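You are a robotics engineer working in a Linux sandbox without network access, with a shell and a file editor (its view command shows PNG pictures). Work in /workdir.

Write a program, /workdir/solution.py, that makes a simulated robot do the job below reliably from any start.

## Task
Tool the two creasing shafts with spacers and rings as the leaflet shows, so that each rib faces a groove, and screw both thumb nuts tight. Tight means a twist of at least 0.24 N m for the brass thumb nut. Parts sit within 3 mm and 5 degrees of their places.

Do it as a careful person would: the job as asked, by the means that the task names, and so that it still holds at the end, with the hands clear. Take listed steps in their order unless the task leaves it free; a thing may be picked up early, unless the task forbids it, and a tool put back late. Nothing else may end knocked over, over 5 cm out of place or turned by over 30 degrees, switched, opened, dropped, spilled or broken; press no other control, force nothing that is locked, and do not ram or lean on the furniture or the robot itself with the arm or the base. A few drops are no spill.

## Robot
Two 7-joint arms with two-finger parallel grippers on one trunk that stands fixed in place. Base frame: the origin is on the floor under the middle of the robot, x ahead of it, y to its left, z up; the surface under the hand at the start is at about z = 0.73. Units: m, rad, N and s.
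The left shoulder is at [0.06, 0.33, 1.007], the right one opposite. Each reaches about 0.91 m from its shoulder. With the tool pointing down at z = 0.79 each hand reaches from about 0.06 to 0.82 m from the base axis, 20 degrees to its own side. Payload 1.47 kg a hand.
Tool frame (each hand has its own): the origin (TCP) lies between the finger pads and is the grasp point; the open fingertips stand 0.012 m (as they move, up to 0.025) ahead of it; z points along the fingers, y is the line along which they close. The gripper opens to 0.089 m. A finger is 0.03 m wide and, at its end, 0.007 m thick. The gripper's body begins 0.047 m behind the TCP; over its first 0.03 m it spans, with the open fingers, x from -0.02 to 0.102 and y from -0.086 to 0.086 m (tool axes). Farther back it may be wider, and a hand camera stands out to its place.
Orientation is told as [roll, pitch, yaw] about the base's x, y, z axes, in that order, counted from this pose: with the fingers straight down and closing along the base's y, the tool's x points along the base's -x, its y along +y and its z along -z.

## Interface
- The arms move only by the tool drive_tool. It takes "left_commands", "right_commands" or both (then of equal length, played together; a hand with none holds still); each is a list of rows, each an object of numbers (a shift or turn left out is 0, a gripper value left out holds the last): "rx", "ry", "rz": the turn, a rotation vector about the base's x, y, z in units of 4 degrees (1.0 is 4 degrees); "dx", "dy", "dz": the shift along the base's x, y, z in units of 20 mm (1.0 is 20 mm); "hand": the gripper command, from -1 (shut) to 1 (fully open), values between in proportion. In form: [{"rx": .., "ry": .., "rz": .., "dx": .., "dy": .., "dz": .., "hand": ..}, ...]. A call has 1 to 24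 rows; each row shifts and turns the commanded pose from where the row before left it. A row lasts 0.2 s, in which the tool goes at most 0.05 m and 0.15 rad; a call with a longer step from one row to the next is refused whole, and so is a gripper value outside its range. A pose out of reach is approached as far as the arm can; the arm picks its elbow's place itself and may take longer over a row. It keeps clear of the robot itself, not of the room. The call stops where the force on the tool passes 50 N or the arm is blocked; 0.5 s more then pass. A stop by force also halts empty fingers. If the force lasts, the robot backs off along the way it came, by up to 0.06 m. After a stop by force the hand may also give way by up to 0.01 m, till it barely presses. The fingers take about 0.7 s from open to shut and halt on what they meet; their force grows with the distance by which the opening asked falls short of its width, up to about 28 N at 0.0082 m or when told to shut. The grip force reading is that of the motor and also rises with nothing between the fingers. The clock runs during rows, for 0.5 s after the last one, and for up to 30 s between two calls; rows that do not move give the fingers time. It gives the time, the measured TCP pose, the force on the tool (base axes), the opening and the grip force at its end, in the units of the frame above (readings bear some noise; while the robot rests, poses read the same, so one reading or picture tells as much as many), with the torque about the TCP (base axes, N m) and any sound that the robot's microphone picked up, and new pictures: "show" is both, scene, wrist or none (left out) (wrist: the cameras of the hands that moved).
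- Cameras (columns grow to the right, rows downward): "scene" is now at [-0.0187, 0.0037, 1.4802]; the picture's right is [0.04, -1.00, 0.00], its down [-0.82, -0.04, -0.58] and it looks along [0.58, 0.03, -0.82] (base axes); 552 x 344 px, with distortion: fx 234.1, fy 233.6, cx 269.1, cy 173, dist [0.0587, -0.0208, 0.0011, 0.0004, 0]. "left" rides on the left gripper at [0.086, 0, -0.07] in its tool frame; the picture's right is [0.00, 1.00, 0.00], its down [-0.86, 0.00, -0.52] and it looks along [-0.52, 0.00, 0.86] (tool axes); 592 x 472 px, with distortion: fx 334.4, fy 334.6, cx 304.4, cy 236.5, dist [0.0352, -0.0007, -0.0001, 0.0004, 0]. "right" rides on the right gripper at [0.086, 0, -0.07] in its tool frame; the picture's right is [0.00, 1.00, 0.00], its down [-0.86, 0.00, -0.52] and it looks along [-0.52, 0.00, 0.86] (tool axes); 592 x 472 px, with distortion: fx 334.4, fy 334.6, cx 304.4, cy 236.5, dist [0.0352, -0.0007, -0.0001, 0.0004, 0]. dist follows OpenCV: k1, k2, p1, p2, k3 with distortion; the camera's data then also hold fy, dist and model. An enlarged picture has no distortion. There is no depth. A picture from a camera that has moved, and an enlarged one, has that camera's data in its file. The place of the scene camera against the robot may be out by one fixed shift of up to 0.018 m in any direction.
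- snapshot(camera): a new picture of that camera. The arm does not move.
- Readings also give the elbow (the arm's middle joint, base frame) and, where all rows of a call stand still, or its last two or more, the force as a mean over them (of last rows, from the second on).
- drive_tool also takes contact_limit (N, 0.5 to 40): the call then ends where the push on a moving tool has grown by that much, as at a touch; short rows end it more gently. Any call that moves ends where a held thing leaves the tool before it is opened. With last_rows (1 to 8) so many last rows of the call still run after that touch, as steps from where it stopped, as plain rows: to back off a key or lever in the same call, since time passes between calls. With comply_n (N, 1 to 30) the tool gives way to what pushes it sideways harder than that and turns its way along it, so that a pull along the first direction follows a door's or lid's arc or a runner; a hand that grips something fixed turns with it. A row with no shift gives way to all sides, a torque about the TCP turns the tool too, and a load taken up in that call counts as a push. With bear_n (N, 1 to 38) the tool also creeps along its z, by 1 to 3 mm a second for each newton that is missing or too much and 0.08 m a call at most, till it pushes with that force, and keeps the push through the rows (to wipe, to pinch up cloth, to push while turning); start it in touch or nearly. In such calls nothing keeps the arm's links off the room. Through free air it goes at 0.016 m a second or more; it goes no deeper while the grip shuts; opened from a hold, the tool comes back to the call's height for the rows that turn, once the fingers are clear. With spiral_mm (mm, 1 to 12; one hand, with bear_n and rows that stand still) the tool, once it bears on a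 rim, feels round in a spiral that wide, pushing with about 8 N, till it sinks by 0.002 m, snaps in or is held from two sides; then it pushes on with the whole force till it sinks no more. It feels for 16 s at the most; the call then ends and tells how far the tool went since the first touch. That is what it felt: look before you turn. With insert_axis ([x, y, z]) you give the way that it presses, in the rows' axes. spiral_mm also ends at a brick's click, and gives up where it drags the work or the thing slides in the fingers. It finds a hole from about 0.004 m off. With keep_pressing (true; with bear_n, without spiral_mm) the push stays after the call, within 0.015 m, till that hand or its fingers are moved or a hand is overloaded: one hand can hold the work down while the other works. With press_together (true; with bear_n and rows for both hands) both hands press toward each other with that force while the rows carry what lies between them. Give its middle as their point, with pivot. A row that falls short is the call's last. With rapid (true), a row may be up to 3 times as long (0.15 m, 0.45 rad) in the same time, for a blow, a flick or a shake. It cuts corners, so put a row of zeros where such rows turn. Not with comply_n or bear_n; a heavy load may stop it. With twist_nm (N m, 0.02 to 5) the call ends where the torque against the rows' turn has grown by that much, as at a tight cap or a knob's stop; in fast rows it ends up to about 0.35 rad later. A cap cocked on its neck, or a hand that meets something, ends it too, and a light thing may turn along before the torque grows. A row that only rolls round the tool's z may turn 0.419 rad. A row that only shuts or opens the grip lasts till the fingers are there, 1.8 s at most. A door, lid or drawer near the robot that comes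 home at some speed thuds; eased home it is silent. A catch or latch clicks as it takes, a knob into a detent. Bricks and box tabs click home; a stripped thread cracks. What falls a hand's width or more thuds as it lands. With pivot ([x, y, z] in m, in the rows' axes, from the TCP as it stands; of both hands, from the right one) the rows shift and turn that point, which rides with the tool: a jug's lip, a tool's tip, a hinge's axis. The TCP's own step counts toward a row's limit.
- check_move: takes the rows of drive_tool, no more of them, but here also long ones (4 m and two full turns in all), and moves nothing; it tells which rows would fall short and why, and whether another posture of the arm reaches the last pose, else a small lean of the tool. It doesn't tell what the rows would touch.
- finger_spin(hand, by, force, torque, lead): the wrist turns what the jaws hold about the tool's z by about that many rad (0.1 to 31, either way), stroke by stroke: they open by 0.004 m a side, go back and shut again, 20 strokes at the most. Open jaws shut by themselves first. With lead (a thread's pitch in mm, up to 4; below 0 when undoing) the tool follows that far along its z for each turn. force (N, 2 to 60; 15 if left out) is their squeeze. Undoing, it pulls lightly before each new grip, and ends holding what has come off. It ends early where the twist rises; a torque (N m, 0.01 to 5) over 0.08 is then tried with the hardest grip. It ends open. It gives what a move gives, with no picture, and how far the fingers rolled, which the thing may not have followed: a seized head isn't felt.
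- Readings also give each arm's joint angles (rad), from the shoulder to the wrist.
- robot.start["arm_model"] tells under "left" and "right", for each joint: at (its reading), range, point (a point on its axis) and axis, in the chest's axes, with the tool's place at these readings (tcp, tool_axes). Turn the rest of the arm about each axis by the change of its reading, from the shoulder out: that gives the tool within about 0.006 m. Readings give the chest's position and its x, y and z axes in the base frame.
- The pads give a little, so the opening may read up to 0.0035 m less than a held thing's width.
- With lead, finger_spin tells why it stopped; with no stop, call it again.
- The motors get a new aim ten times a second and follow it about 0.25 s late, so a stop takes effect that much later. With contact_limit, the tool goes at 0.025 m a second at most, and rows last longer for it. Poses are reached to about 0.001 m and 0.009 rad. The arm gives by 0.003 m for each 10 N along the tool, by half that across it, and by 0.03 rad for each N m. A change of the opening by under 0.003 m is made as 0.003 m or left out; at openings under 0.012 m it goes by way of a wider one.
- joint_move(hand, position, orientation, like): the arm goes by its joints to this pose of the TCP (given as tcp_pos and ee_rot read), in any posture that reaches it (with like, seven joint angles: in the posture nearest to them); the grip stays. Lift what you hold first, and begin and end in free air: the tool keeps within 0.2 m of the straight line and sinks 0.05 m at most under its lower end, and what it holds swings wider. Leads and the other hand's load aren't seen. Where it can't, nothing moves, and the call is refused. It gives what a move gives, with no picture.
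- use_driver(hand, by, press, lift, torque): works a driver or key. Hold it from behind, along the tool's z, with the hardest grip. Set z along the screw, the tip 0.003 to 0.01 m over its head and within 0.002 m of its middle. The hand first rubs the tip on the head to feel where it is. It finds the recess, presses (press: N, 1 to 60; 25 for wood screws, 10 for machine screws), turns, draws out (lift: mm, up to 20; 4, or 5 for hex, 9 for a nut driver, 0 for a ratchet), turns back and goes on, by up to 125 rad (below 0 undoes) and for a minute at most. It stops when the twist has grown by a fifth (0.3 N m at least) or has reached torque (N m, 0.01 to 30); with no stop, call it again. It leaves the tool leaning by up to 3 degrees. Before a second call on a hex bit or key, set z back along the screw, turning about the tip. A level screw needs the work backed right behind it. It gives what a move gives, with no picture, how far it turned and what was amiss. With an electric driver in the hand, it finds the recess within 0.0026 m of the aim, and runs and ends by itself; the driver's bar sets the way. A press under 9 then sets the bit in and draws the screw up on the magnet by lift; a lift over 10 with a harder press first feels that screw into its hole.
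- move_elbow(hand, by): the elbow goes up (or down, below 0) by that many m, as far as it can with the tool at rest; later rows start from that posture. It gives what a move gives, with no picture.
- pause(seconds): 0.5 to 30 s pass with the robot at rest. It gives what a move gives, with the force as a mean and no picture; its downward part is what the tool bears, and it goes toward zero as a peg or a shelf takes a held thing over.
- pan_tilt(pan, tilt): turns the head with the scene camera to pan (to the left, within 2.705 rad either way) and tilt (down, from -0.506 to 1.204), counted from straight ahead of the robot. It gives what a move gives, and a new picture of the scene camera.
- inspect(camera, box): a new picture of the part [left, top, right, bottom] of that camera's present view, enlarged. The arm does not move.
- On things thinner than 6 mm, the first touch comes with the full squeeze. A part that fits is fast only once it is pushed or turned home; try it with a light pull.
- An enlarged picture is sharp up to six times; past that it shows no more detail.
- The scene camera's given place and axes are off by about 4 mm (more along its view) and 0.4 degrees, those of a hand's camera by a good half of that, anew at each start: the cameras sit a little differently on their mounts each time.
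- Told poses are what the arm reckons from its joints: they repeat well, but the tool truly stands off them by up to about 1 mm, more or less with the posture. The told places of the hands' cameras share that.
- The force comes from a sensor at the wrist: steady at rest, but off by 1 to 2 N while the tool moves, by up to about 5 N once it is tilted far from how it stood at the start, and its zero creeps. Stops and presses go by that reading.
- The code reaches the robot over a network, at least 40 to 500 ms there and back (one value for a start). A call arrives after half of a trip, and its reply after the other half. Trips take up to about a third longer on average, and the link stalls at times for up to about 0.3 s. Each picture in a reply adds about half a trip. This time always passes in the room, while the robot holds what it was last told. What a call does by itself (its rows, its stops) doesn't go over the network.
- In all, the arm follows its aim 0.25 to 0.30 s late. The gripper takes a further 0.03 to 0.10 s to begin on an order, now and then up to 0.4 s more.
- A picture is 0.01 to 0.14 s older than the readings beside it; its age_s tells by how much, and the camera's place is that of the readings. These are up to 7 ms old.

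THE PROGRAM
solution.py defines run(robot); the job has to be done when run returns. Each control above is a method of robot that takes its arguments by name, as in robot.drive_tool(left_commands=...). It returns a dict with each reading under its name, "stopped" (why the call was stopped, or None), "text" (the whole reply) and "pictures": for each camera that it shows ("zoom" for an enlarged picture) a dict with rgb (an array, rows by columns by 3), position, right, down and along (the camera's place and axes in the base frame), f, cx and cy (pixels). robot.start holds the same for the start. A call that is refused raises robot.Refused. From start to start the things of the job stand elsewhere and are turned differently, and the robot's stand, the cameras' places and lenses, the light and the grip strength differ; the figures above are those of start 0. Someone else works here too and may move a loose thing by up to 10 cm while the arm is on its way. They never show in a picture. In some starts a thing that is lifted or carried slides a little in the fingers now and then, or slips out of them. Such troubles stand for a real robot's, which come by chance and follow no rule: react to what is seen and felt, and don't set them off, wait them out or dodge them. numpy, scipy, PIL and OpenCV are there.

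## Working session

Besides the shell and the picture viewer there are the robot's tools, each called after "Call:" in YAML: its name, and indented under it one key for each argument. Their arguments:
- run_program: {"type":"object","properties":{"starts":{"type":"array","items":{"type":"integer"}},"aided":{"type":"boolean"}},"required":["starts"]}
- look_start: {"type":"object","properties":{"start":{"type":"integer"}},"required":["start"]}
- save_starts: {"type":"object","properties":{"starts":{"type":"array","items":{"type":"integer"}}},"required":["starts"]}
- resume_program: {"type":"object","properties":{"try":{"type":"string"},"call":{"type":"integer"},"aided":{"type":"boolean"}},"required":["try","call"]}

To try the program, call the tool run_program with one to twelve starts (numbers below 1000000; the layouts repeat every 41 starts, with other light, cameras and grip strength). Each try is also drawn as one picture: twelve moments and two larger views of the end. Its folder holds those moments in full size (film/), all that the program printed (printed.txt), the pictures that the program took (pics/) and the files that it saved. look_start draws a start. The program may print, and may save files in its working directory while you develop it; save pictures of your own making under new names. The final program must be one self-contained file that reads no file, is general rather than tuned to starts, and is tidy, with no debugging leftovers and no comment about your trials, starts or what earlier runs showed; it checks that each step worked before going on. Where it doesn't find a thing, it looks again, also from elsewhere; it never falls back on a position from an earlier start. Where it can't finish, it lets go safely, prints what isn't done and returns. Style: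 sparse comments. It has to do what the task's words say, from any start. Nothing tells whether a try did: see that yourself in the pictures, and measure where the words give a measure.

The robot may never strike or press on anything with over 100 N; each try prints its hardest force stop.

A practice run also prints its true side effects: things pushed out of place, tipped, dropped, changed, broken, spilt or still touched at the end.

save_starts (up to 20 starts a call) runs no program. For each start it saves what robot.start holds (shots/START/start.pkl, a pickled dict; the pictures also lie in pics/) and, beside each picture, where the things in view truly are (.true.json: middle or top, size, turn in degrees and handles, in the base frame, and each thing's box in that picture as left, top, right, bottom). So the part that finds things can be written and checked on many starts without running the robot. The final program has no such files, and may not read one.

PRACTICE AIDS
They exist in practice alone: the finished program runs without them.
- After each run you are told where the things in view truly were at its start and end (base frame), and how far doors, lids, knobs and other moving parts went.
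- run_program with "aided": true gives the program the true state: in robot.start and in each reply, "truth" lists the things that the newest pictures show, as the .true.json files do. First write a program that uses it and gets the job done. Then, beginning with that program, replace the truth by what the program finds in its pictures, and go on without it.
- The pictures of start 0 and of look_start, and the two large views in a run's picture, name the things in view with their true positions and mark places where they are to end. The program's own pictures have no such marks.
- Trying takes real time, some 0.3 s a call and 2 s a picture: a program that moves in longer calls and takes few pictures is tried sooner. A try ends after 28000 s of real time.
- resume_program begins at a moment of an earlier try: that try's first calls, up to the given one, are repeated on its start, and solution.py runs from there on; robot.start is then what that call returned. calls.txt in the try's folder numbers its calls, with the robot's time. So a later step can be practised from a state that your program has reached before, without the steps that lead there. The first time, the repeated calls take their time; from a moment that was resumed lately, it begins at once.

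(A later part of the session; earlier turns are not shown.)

Call:
run_program:
  starts: [0,39,17,2]

```text
start 0: the program ran to its end; ended at 639 s after 386 calls; force stops 0; side effects: cr nut0 is still touched; picture: runs/014_start0/film.png
truly, at the start (base frame, m): creasing shaft stand middle [0.51, 0.112, 0.813], turned 10.0 degrees; red spacer middle [0.452, 0.298, 0.742], turned 160.0 degrees; rib ring middle [0.324, 0.355, 0.743], turned 140.0 degrees; green spacer middle [0.612, 0.327, 0.751], turned 60.0 degrees; rib ring middle [0.544, 0.224, 0.743], turned -100.0 degrees; blue spacer middle [0.391, 0.237, 0.746], turned -149.0 degrees; rib ring middle [0.411, 0.411, 0.743], turned -166.0 degrees; red spacer middle [0.624, 0.39, 0.742], turned -114.0 degrees; red spacer middle [0.633, -0.109, 0.742], turned 96.0 degrees; groove ring middle [0.578, -0.25, 0.743], turned 103.0 degrees; green spacer middle [0.353, -0.278, 0.751], turned 27.0 degrees; groove ring middle [0.357, -0.141, 0.743], turned -96.0 degrees; blue spacer middle [0.519, -0.313, 0.746], turned 14.0 degrees; groove ring middle [0.679, -0.208, 0.743], turned 29.0 degrees; red spacer middle [0.499, -0.006, 0.742], turned -89.0 degrees; brass thumb nut middle [0.515, 0.311, 0.744], turned 162.0 degrees
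truly, at the end (base frame, m): creasing shaft stand middle [0.51, 0.112, 0.813], turned 10.0 degrees; rib ring middle [0.449, 0.101, 0.853], turned 10.0 degrees; green spacer middle [0.449, 0.102, 0.797], turned 59.0 degrees; rib ring middle [0.449, 0.101, 0.775], turned 5.0 degrees; blue spacer middle [0.449, 0.102, 0.836], turned -147.0 degrees; rib ring middle [0.449, 0.101, 0.819], turned 12.0 degrees; red spacer middle [0.449, 0.101, 0.866], turned -107.0 degrees; red spacer middle [0.572, 0.122, 0.866], turned 23.0 degrees; groove ring middle [0.571, 0.122, 0.819], turned 13.0 degrees; green spacer middle [0.572, 0.122, 0.797], turned 26.0 degrees; groove ring middle [0.571, 0.123, 0.775], turned 7.0 degrees; blue spacer middle [0.571, 0.123, 0.836], turned 18.0 degrees; groove ring middle [0.571, 0.122, 0.853], turned 12.0 degrees; red spacer middle [0.449, 0.101, 0.762], turned -89.0 degrees; brass thumb nut middle [0.281, 0.559, 1.063], turned 2.0 degrees; brass thumb nut middle [0.426, -0.323, 0.744], turned -51.0 degrees
Stopped: nut. Not done: thumb nut on the groove shaft, thumb nut on the rib shaft

start 39: the program ran to its end; ended at 613 s after 386 calls; force stops 0; side effects: cr nut0 is still touched; picture: runs/014_start39/film.png
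truly, at the start (base frame, m): creasing shaft stand middle [0.681, 0.113, 0.813], turned 137.0 degrees; red spacer middle [0.777, 0.398, 0.742], turned 53.0 degrees; rib ring middle [0.496, 0.23, 0.743], turned 15.0 degrees; green spacer middle [0.563, 0.366, 0.751], turned -138.0 degrees; rib ring middle [0.693, 0.318, 0.743], turned -78.0 degrees; blue spacer middle [0.613, 0.281, 0.746], turned -87.0 degrees; rib ring middle [0.595, 0.464, 0.743], turned 12.0 degrees; red spacer middle [0.459, 0.391, 0.742], turned -101.0 degrees; red spacer middle [0.604, -0.044, 0.742], turned 39.0 degrees; groove ring middle [0.717, -0.15, 0.743], turned -114.0 degrees; green spacer middle [0.768, -0.047, 0.751], turned -88.0 degrees; groove ring middle [0.478, -0.188, 0.743], turned -115.0 degrees; blue spacer middle [0.606, -0.249, 0.746], turned -175.0 degrees; groove ring middle [0.468, -0.05, 0.743], turned -88.0 degrees; red spacer middle [0.791, -0.174, 0.742], turned 148.0 degrees; brass thumb nut middle [0.708, 0.441, 0.744], turned 120.0 degrees
truly, at the end (base frame, m): creasing shaft stand middle [0.681, 0.113, 0.813], turned 137.0 degrees; red spacer middle [0.726, 0.071, 0.866], turned 34.0 degrees; rib ring middle [0.727, 0.071, 0.775], turned 135.0 degrees; green spacer middle [0.726, 0.071, 0.797], turned -147.0 degrees; rib ring middle [0.726, 0.071, 0.853], turned 138.0 degrees; blue spacer middle [0.726, 0.07, 0.836], turned -88.0 degrees; rib ring middle [0.727, 0.071, 0.819], turned 138.0 degrees; red spacer middle [0.726, 0.071, 0.762], turned -3.0 degrees; groove ring middle [0.636, 0.155, 0.853], turned 136.0 degrees; green spacer middle [0.635, 0.155, 0.797], turned -70.0 degrees; groove ring middle [0.636, 0.155, 0.819], turned 134.0 degrees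; blue spacer middle [0.635, 0.155, 0.836], turned -175.0 degrees; groove ring middle [0.636, 0.156, 0.775], turned 134.0 degrees; red spacer middle [0.636, 0.156, 0.866], turned 152.0 degrees; brass thumb nut middle [0.28, 0.559, 1.06], turned -50.0 degrees; brass thumb nut middle [0.515, -0.269, 0.744], turned -50.0 degrees
Stopped: nut. Not done: thumb nut on the groove shaft, thumb nut on the rib shaft

start 17: the program ran to its end; ended at 581 s after 393 calls; force stops 0; side effects: cr nut0 is still touched; picture: runs/014_start17/film.png
truly, at the start (base frame, m): creasing shaft stand middle [0.424, -0.113, 0.813], turned 0.0 degrees; red spacer middle [0.248, -0.065, 0.742], turned 0.0 degrees; rib ring middle [0.245, -0.003, 0.743], turned 12.0 degrees; green spacer middle [0.316, 0.212, 0.748], turned -58.0 degrees; rib ring middle [0.315, -0.01, 0.743], turned 76.0 degrees; blue spacer middle [0.465, -0.009, 0.746], turned 18.0 degrees; rib ring middle [0.246, 0.157, 0.743], turned -166.0 degrees; red spacer middle [0.538, 0.08, 0.742], turned 31.0 degrees; red spacer middle [0.494, -0.237, 0.742], turned 127.0 degrees; groove ring middle [0.286, -0.214, 0.743], turned 131.0 degrees; green spacer middle [0.52, -0.424, 0.751], turned 55.0 degrees; blue spacer middle [0.403, -0.56, 0.746], turned -31.0 degrees; groove ring middle [0.479, -0.359, 0.743], turned -93.0 degrees; red spacer middle [0.215, -0.139, 0.742], turned -97.0 degrees; brass thumb nut middle [0.421, 0.11, 0.744], turned 44.0 degrees; creaser leaflet middle [0.661, -0.205, 0.869], turned -91.0 degrees
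truly, at the end (base frame, m): creasing shaft stand middle [0.424, -0.113, 0.813], turned 0.0 degrees; rib ring middle [0.362, -0.113, 0.775], turned 3.0 degrees; green spacer middle [0.486, -0.113, 0.797], turned -64.0 degrees; rib ring middle [0.362, -0.112, 0.819], turned 2.0 degrees; blue spacer middle [0.362, -0.112, 0.836], turned 18.0 degrees; rib ring middle [0.362, -0.113, 0.853], turned 0.0 degrees; red spacer middle [0.362, -0.113, 0.866], turned 123.0 degrees; groove ring middle [0.485, -0.114, 0.819], turned 0.0 degrees; green spacer middle [0.361, -0.113, 0.797], turned 88.0 degrees; groove ring middle [0.486, -0.113, 0.853], turned -2.0 degrees; blue spacer middle [0.486, -0.113, 0.836], turned -32.0 degrees; groove ring middle [0.485, -0.114, 0.775], turned -5.0 degrees; red spacer middle [0.486, -0.113, 0.866], turned -101.0 degrees; brass thumb nut middle [0.282, -0.559, 1.062], turned 174.0 degrees; brass thumb nut middle [0.237, -0.581, 0.744], turned 57.0 degrees; folded red t-shirt middle [0.381, -0.725, 0.761], turned -89.0 degrees
Stopped: nut. Not done: thumb nut on the groove shaft, thumb nut on the rib shaft

start 2: the program ran to its end; ended at 671 s after 415 calls; force stops 0; side effects: cr nut1 is still touched; picture: runs/014_start2/film.png
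truly, at the start (base frame, m): creasing shaft stand middle [0.696, -0.097, 0.813], turned -89.0 degrees; red spacer middle [0.748, 0.152, 0.742], turned -34.0 degrees; rib ring middle [0.495, 0.058, 0.743], turned -138.0 degrees; green spacer middle [0.748, 0.081, 0.751], turned 48.0 degrees; rib ring middle [0.606, 0.136, 0.743], turned -90.0 degrees; blue spacer middle [0.503, 0.173, 0.746], turned -71.0 degrees; rib ring middle [0.699, 0.224, 0.743], turned 81.0 degrees; red spacer middle [0.536, 0.308, 0.74], turned 107.0 degrees; red spacer middle [0.7, -0.363, 0.742], turned -109.0 degrees; groove ring middle [0.748, -0.435, 0.743], turned 54.0 degrees; green spacer middle [0.534, -0.122, 0.751], turned 91.0 degrees; groove ring middle [0.744, -0.264, 0.743], turned 142.0 degrees; blue spacer middle [0.64, -0.457, 0.746], turned 14.0 degrees; groove ring middle [0.568, -0.269, 0.743], turned -95.0 degrees; red spacer middle [0.505, -0.032, 0.742], turned 8.0 degrees; brass thumb nut middle [0.468, 0.257, 0.744], turned -170.0 degrees
truly, at the end (base frame, m): creasing shaft stand middle [0.696, -0.097, 0.813], turned -89.0 degrees; red spacer middle [0.696, -0.035, 0.866], turned -23.0 degrees; rib ring middle [0.695, -0.035, 0.775], turned -89.0 degrees; green spacer middle [0.696, -0.159, 0.797], turned 46.0 degrees; rib ring middle [0.695, -0.035, 0.819], turned -94.0 degrees; blue spacer middle [0.696, -0.035, 0.836], turned -113.0 degrees; rib ring middle [0.696, -0.035, 0.853], turned -90.0 degrees; red spacer middle [0.697, -0.159, 0.866], turned 114.0 degrees; red spacer middle [0.696, -0.159, 0.762], turned -110.0 degrees; groove ring middle [0.697, -0.159, 0.819], turned -91.0 degrees; green spacer middle [0.695, -0.035, 0.797], turned 72.0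 degrees; groove ring middle [0.697, -0.159, 0.853], turned -90.0 degrees; blue spacer middle [0.697, -0.159, 0.836], turned 24.0 degrees; groove ring middle [0.697, -0.159, 0.775], turned -91.0 degrees; brass thumb nut middle [0.468, 0.257, 0.744], turned -170.0 degrees; brass thumb nut middle [0.282, -0.559, 1.061], turned -145.0 degrees
Stopped: nut. Not done: thumb nut on the groove shaft, thumb nut on the rib shaft
```

```bash
cd /workdir; ls; ls src dev runs; wc -l src/*.py
```

```text
dev
pics
runs
shots
solution.py
src
start0
dev:
base.py
build.py
lay.py
lib.py
m1.py
m10.py
m2.py
m3.py
m4.py
m5.py
m6.py
m7.py
m8.py
m9.py
mont.py
probe.sh
t1.py
t2.py
t3.py
t4.py

runs:
002_start1
004_start0
005_start0
006_start0
007_start0
008_start0
009_start10
009_start14
009_start35
010_start16
011_start17
011_start20
012_start0
012_start20
013_start20
014_start0
014_start17
014_start2
014_start39

src:
00_head.py
10_vision.py
20_stand.py
30_parts.py
35_bench.py
40_hand.py
45_plan.py
50_arm.py
55_debug.py
60_job.py
    3 src/00_head.py
  267 src/10_vision.py
   81 src/20_stand.py
  188 src/30_parts.py
  153 src/35_bench.py
  123 src/40_hand.py
   95 src/45_plan.py
  141 src/50_arm.py
   17 src/55_debug.py
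  289 src/60_job.py
 1357 total
```

```bash
cd /workdir; cat src/00*.py src/10_vision.py src/20_stand.py
```

```text
import cv2
import numpy as np
from scipy.spatial.transform import Rotation
def unit(v):
    return v / np.linalg.norm(v, axis=-1, keepdims=True)


def wrap(a):
    return (a + np.pi) % (2 * np.pi) - np.pi


def heading(v):
    return float(np.arctan2(v[1], v[0]))


def toward(angle):
    return np.array([np.cos(angle), np.sin(angle), 0.0])


def turn(rotvec):
    return Rotation.from_rotvec(rotvec).as_matrix()


class Pose:
    def __init__(self, p, R=None):
        self.p = np.array(p, float)
        self.R = np.eye(3) if R is None else np.array(R, float)

    def __call__(self, points):
        return np.asarray(points) @ self.R.T + self.p

    def __mul__(self, other):
        return Pose(self(other.p), self.R @ other.R)

    def inverse(self):
        return Pose(-self.R.T @ self.p, self.R.T)

    def nudged(self, step):
        return self * Pose(step[:3], turn(step[3:6]))

    @property
    def yaw(self):
        return heading(self.R[:, 0])

    @property
    def lean(self):
        return float(np.arccos(np.clip(self.R[2, 2], -1, 1)))


def upright(p, yaw=0.0):
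    return Pose(p, turn([0, 0, yaw]))


class View:
    """A picture with its camera; mount is the correction of the camera's told pose."""

    def __init__(self, picture, mount=None):
        self.rgb = np.asarray(picture["rgb"], np.float32)
        self.size = np.array(self.rgb.shape[1::-1])
        axes = np.column_stack([picture[k] for k in ("right", "down", "along")])
        self.told = Pose(picture["position"], Rotation.from_matrix(axes).as_matrix())
        self.camera = self.told if mount is None else self.told.nudged(mount)
        self.f = np.array([picture["f"], picture.get("fy", picture["f"])], float)
        self.c = np.array([picture["cx"], picture["cy"]], float)
        self.dist = np.array(picture.get("dist", np.zeros(5)), float)
        self.soft = cv2.GaussianBlur(self.rgb, (0, 0), 0.8)

    def project(self, points, camera=None):
        camera = camera or self.camera
        local = (np.asarray(points) - camera.p) @ camera.R
        depth = np.maximum(local[..., 2], 1e-3)
        x, y = np.clip(local[..., 0] / depth, -3, 3), np.clip(local[..., 1] / depth, -3, 3)
        k1, k2, p1, p2, k3 = self.dist
        r2 = np.minimum(x * x + y * y, 2.5)
        gain = 1 + r2 * (k1 + r2 * (k2 + r2 * k3))
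        u = x * gain + 2 * p1 * x * y + p2 * (r2 + 2 * x * x)
        v = y * gain + 2 * p2 * x * y + p1 * (r2 + 2 * y * y)
        return np.stack([u, v], -1) * self.f + self.c

    def rays(self, pixels):
        matrix = np.array([[self.f[0], 0, self.c[0]], [0, self.f[1], self.c[1]], [0, 0, 1]])
        flat = cv2.undistortPoints(np.array(pixels, float).reshape(-1, 1, 2), matrix, self.dist)[:, 0]
        return np.column_stack([flat, np.ones(len(flat))]) @ self.camera.R.T

    def on_level(self, pixels, z):
        rays = self.rays(pixels)
        return self.camera.p + rays * ((z - self.camera.p[2]) / np.minimum(rays[:, 2], -1e-3))[:, None]

    def inside(self, pixels, margin=1):
        return np.all((pixels >= margin) & (pixels <= self.size - 1 - margin), axis=-1)

    def sample(self, pixels, image=None):
        image = self.soft if image is None else image
        grid = np.asarray(pixels, np.float32)
        shape = grid.shape[:-1]
        grid = grid.reshape(shape[0], -1, 2)
        values = cv2.remap(image, grid, None, cv2.INTER_LINEAR, borderMode=cv2.BORDER_REPLICATE)
        return values.reshape(shape + image.shape[2:])

    def colours(self, points):
        return self.sample(self.project(points))

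    def scale(self, point):
        """Pixels per metre at a point."""
        return self.f[0] / max((point - self.camera.p) @ self.camera.R[:, 2], 1e-3)


# An outline is an array of rows [x, y, z, tangent x, y, z] in its thing's own frame.
def arc(radius, z, middle=0.0, half=np.pi, count=48):
    a = middle + half * (2 * (np.arange(count) + 0.5) / count - 1)
    zero = np.zeros(count)
    return np.column_stack([radius * np.cos(a), radius * np.sin(a), zero + z, -np.sin(a), np.cos(a), zero])


def segment(a, b, count, inset=0.08):
    a, b = np.array(a, float), np.array(b, float)
    points = a + np.linspace(inset, 1 - inset, count)[:, None] * (b - a)
    return np.hstack([points, np.tile(unit(b - a), (count, 1))])


def flanks(radius, low, high, eye, count):
    """The two lines in which an upright cylinder is seen to end."""
    spread = np.arccos(min(radius / max(np.hypot(eye[0], eye[1]), 1e-6), 1.0))
    feet = [radius * toward(heading(eye) + side * spread) for side in (-1, 1)]
    return np.vstack([segment(f + [0, 0, low], f + [0, 0, high], count) for f in feet])


def frame(x0, x1, y0, y1, z, step):
    corners = [(x0, y0, z), (x1, y0, z), (x1, y1, z), (x0, y1, z)]
    sides = zip(corners, corners[1:] + corners[:1])
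    return np.vstack([segment(a, b, max(3, int(np.linalg.norm(np.subtract(a, b)) / step))) for a, b in sides])


def normals_of(view, pose, outline):
    pixels = view.project(pose(outline[:, :3]))
    along = unit(view.project(pose(outline[:, :3] + 1e-4 * outline[:, 3:])) - pixels + 1e-12)
    return pixels, along[:, ::-1] * [1, -1], along


def edge_profiles(view, pose, outline, reach):
    """Edge strength across each point of an outline, from -reach to reach pixels."""
    pixels, across, along = normals_of(view, pose, outline)
    offsets = np.arange(-np.ceil(reach) - 1, np.ceil(reach) + 1.25, 0.5)
    grid = pixels[:, None] + offsets[None, :, None] * across[:, None]
    profile = np.mean([view.sample(grid + k * along[:, None]) for k in (-1.5, 0, 1.5)], axis=0)
    profile = np.sqrt(profile + 12)
    strength = np.linalg.norm(profile[:, 4:] - profile[:, :-4], axis=2)
    return pixels, across, offsets[2:-2], strength * view.inside(grid[:, 2:-2], 2)


class Matches:
    """Edges found in one picture near the points of an outline."""

    def __init__(self, view, pose, outline, reach):
        pixels, across, offsets, strength = edge_profiles(view, pose, outline, reach)
        middle = strength[:, 1:-1]
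        peaks = (middle >= strength[:, :-2]) & (middle > strength[:, 2:]) & (middle > 0.35)
        merit = peaks * np.sqrt(middle) * np.exp(-0.5 * (offsets[1:-1] / (0.6 * reach)) ** 2)
        best = merit.argmax(axis=1) + 1
        rows = np.arange(len(best))
        left, top, right = (strength[rows, best + k] for k in (-1, 0, 1))
        shift = offsets[best] + 0.25 * (right - left) / np.maximum(2 * top - left - right, 1e-6)
        visible = view.inside(pixels, 3)
        keep = peaks.any(axis=1) & visible
        self.view, self.visible = view, int(visible.sum())
        self.points, self.across = outline[keep, :3], across[keep]
        self.pixels = (pixels + shift[:, None] * across)[keep]
        self.weight = np.sqrt(np.minimum(top[keep] / 1.5, 1.0))

    def errors(self, pose, camera=None):
        return np.sum((self.view.project(pose(self.points), camera) - self.pixels) * self.across, axis=1)

    def support(self, pose, within):
        return float(np.sum(np.abs(self.errors(pose)) < within)) / max(self.visible, 20)


def robust_solve(errors, weight, spread, noise, start=None):
    """Parameters with a zero-mean prior of the given spread that minimise the errors, outliers aside."""
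    spread = np.asarray(spread, float)
    x = np.zeros(len(spread)) if start is None else np.array(start, float)
    free = np.flatnonzero(spread > 0)
    for _ in range(2):
        base = errors(x)
        slopes = np.column_stack([(errors(x + 1e-5 * np.eye(len(x))[i]) - base) / 1e-5 for i in free])
        step = np.zeros(len(free))
        for _ in range(6):
            w = weight ** 2 / (noise ** 2 + (base + slopes @ step) ** 2)
            prior = 1 / spread[free] ** 2
            step = -np.linalg.solve(slopes.T @ (slopes * w[:, None]) + np.diag(prior),
                                    slopes.T @ (w * base) + prior * x[free])
        x[free] += step
    return x


def fit(views, shape, pose, spread, reaches):
    """Pull a shape's outline onto the pictures' edges; gives the pose and the share of edges found."""
    x = np.zeros(6)
    for reach in reaches:
        now = pose.nudged(x)
        found = [Matches(v, now, shape(now.inverse()(v.camera.p)), max(reach * v.scale(now.p), 2.0)) for v in views]
        weight = np.concatenate([m.weight for m in found])
        if len(weight) < 12:
            return now, 0.0
        noise = max(0.25 * reach * views[0].scale(now.p), 0.6)
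        x = robust_solve(lambda y: np.concatenate([m.errors(pose.nudged(y)) for m in found]), weight, spread, noise, x)
    now = pose.nudged(x)
    return now, float(np.mean([m.support(now, max(0.0004 * m.view.scale(now.p), 0.9)) for m in found]))


def lattice(*axes):
    return np.stack(np.meshgrid(*axes, indexing="ij"), -1).reshape(-1, len(axes))


def span(half, step):
    return np.arange(-round(half / step), round(half / step) + 1) * step


def ramp(value, low, high):
    return np.clip((value - low) / (high - low), 0, 1)


def chroma(rgb):
    logs = np.log(rgb + 4.0)
    return np.stack([logs[..., 0] - logs[..., 1], logs[..., 2] - logs[..., 1]], -1)


def edge_field(image, blur):
    """Edge direction as a double angle, near unit length at clear edges."""
    smooth = cv2.GaussianBlur(np.sqrt(image + 12), (0, 0), blur)
    gx, gy = (cv2.Sobel(smooth, cv2.CV_32F, *order) * blur / 8 for order in ((1, 0), (0, 1)))
    xx, yy, xy = (gx * gx).sum(2), (gy * gy).sum(2), (gx * gy).sum(2)
    return np.dstack([xx - yy, 2 * xy]) / (xx + yy + 0.25 ** 2)[..., None]


def best_pose(view, shape, pose, steps, grain):
    """Of the given small changes of a pose, the one whose outline lies best on edges."""
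    steps = np.asarray(steps, float)
    field = edge_field(view.rgb, max(0.8, grain * view.scale(pose.p)))
    outline = shape(pose.inverse()(view.camera.p))
    across = normals_of(view, pose, outline)[1]
    double = np.column_stack([across[:, 0] ** 2 - across[:, 1] ** 2, 2 * across[:, 0] * across[:, 1]])
    points = np.einsum("kij,nj->kni", turn(steps[:, 3:]), outline[:, :3]) + steps[:, None, :3]
    score = np.maximum((view.sample(view.project(pose(points)), field) * double).sum(2), 0).mean(1)
    return pose.nudged(steps[np.argmax(score - 0.08 * np.linalg.norm(steps[:, 3:5], axis=1))])


class Plan:
    """A picture laid onto a level plane."""

    def __init__(self, view, middle, half, z, step):
        self.x, self.y = (middle[i] + span(half[i], step) for i in (0, 1))
        self.z, self.step = z, step
        pixels = view.project(lattice(self.x, self.y, [z]).reshape(len(self.x), len(self.y), 3))
        blur = 0.4 * step * view.scale(np.r_[middle[:2], z])
        self.rgb = view.sample(pixels, cv2.GaussianBlur(view.rgb, (0, 0), max(blur, 0.4)))
        self.seen = view.inside(pixels)

    def offsets(self, half):
        return np.meshgrid(span(half, self.step), span(half, self.step), indexing="ij")

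    def mean_over(self, image, kernel):
        kernel = kernel.astype(np.float32)
        return cv2.filter2D(image.astype(np.float32), -1, kernel / np.abs(kernel).sum(), borderType=cv2.BORDER_CONSTANT)

    def peaks(self, score, least, apart):
        size = 2 * int(apart / self.step) + 1
        score = score.astype(np.float32)
        found = np.argwhere((score >= cv2.dilate(score, np.ones((size, size)))) & (score > least) & self.seen)
        found = sorted(found, key=lambda ij: -score[tuple(ij)])
        return [(float(score[i, j]), np.array([self.x[i], self.y[j], self.z])) for i, j in found]
# The stand's frame lies in the middle of its plate's top; the flats face its -y.
PLATE = np.array([0.12, 0.045, 0.02])
SHAFT_X = {"rib": -0.062, "groove": 0.062}
TIP = 0.1342


def label_outline(x):
    return frame(x - 0.02, x + 0.02, -0.042, -0.03, 0.0, 0.004)


def stand_shape(stacks=None):
    """Outline of the stand as seen from an eye; stacks holds the height of the parts on each shaft."""
    def shape(eye):
        x, y = PLATE[:2] - 0.0004
        pieces = [label_outline(at) for at in SHAFT_X.values()]
        for side in (-1, 1):
            if side * eye[1] < y:
                pieces.append(segment((-x, side * y, 0), (x, side * y, 0), 40, 0.02))
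            if side * eye[0] < x:
                pieces.append(segment((side * x, -y, 0), (side * x, y, 0), 15, 0.05))
        outline = np.vstack(pieces)
        for name, at in SHAFT_X.items():
            stack = stacks[name] if stacks else 0.0
            outline = outline[~hidden_by_post(outline, eye, at, 0.011, TIP)]
            if stack:
                outline = outline[~hidden_by_post(outline, eye, at, 0.025, stack)]
        for name, at in SHAFT_X.items():
            if not stacks or stacks[name] < TIP - 0.01:
                tip = tip_outline(eye - [at, 0, 0], not stacks or stacks[name] < 0.108)
                outline = np.vstack([outline, tip + [at, 0, 0, 0, 0, 0]])
        return outline
    return shape


def hidden_by_post(outline, eye, at, radius, height):
    share = np.linspace(0, 1, 24)[:, None, None] * min(height / max(eye[2], 1e-3), 1)
    path = outline[:, :3] + share * (eye - outline[:, :3])
    return np.any(np.hypot(path[..., 0] - at, path[..., 1]) < radius, axis=0)


def tip_outline(eye, bare):
    near = heading(eye)
    pieces = [flanks(0.00495, 0.119, 0.132, eye, 10), arc(0.004, TIP, count=24), arc(0.00495, 0.1338, near, 1.2, 8)]
    if bare:
        for radius, z in ((0.0099, 0.1088), (0.0075, 0.1132)):
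            rim = arc(radius, z, np.pi / 2, 2.1, 24)
            pieces.append(rim[unit(rim[:, :2]) @ toward(near)[:2] > -0.3])
    return np.vstack(pieces)


def measure_tip(view, foot, stack):
    """The tip of the shaft that stands near a pose, and its support."""
    def shape(eye):
        return tip_outline(eye, stack < 0.108)

    pose = best_pose(view, shape, foot, lattice(span(0.005, 0.0005), span(0.005, 0.0005), [0], [0], [0], [0]), 0.0003)
    pose, support = fit([view], shape, pose, [0.002, 0.002, 0, 0, 0, 0], (0.001, 0.0006, 0.0004))
    return pose([0, 0, TIP]), support


def calibrate(pictures, stand, stacks):
    """Mount correction of a hand's camera, with the stand's pose, from pictures at several turns of the wrist."""
    shape = stand_shape(stacks)
    spread = np.r_[0.003, 0.003, 0.005, [0.005] * 3, 0.004, 0.004, 0, 0, 0, 0.03, [0.0004] * 3 * len(pictures)]
    x = np.zeros(len(spread))

    def mount(y, index):
        return y[:6] + np.r_[y[12 + 3 * index:15 + 3 * index], 0, 0, 0]

    for reach in (0.008, 0.006, 0.004, 0.002, 0.001):
        pose = stand.nudged(x[6:12])
        views = [View(p, mount(x, i)) for i, p in enumerate(pictures)]
        found = [Matches(v, pose, shape(pose.inverse()(v.camera.p)), max(2.5, reach * v.scale(pose.p))) for v in views]

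        def errors(y):
            moved = stand.nudged(y[6:12])
            return np.concatenate([m.errors(moved, m.view.told.nudged(mount(y, i))) for i, m in enumerate(found)])

        x = robust_solve(errors, np.concatenate([m.weight for m in found]), spread, max(0.6, 400 * reach), x)
    support = float(np.sum(np.abs(errors(x)) < 1.0)) / max(sum(m.visible for m in found), 1)
    return x[:6], stand.nudged(x[6:12]), support
```

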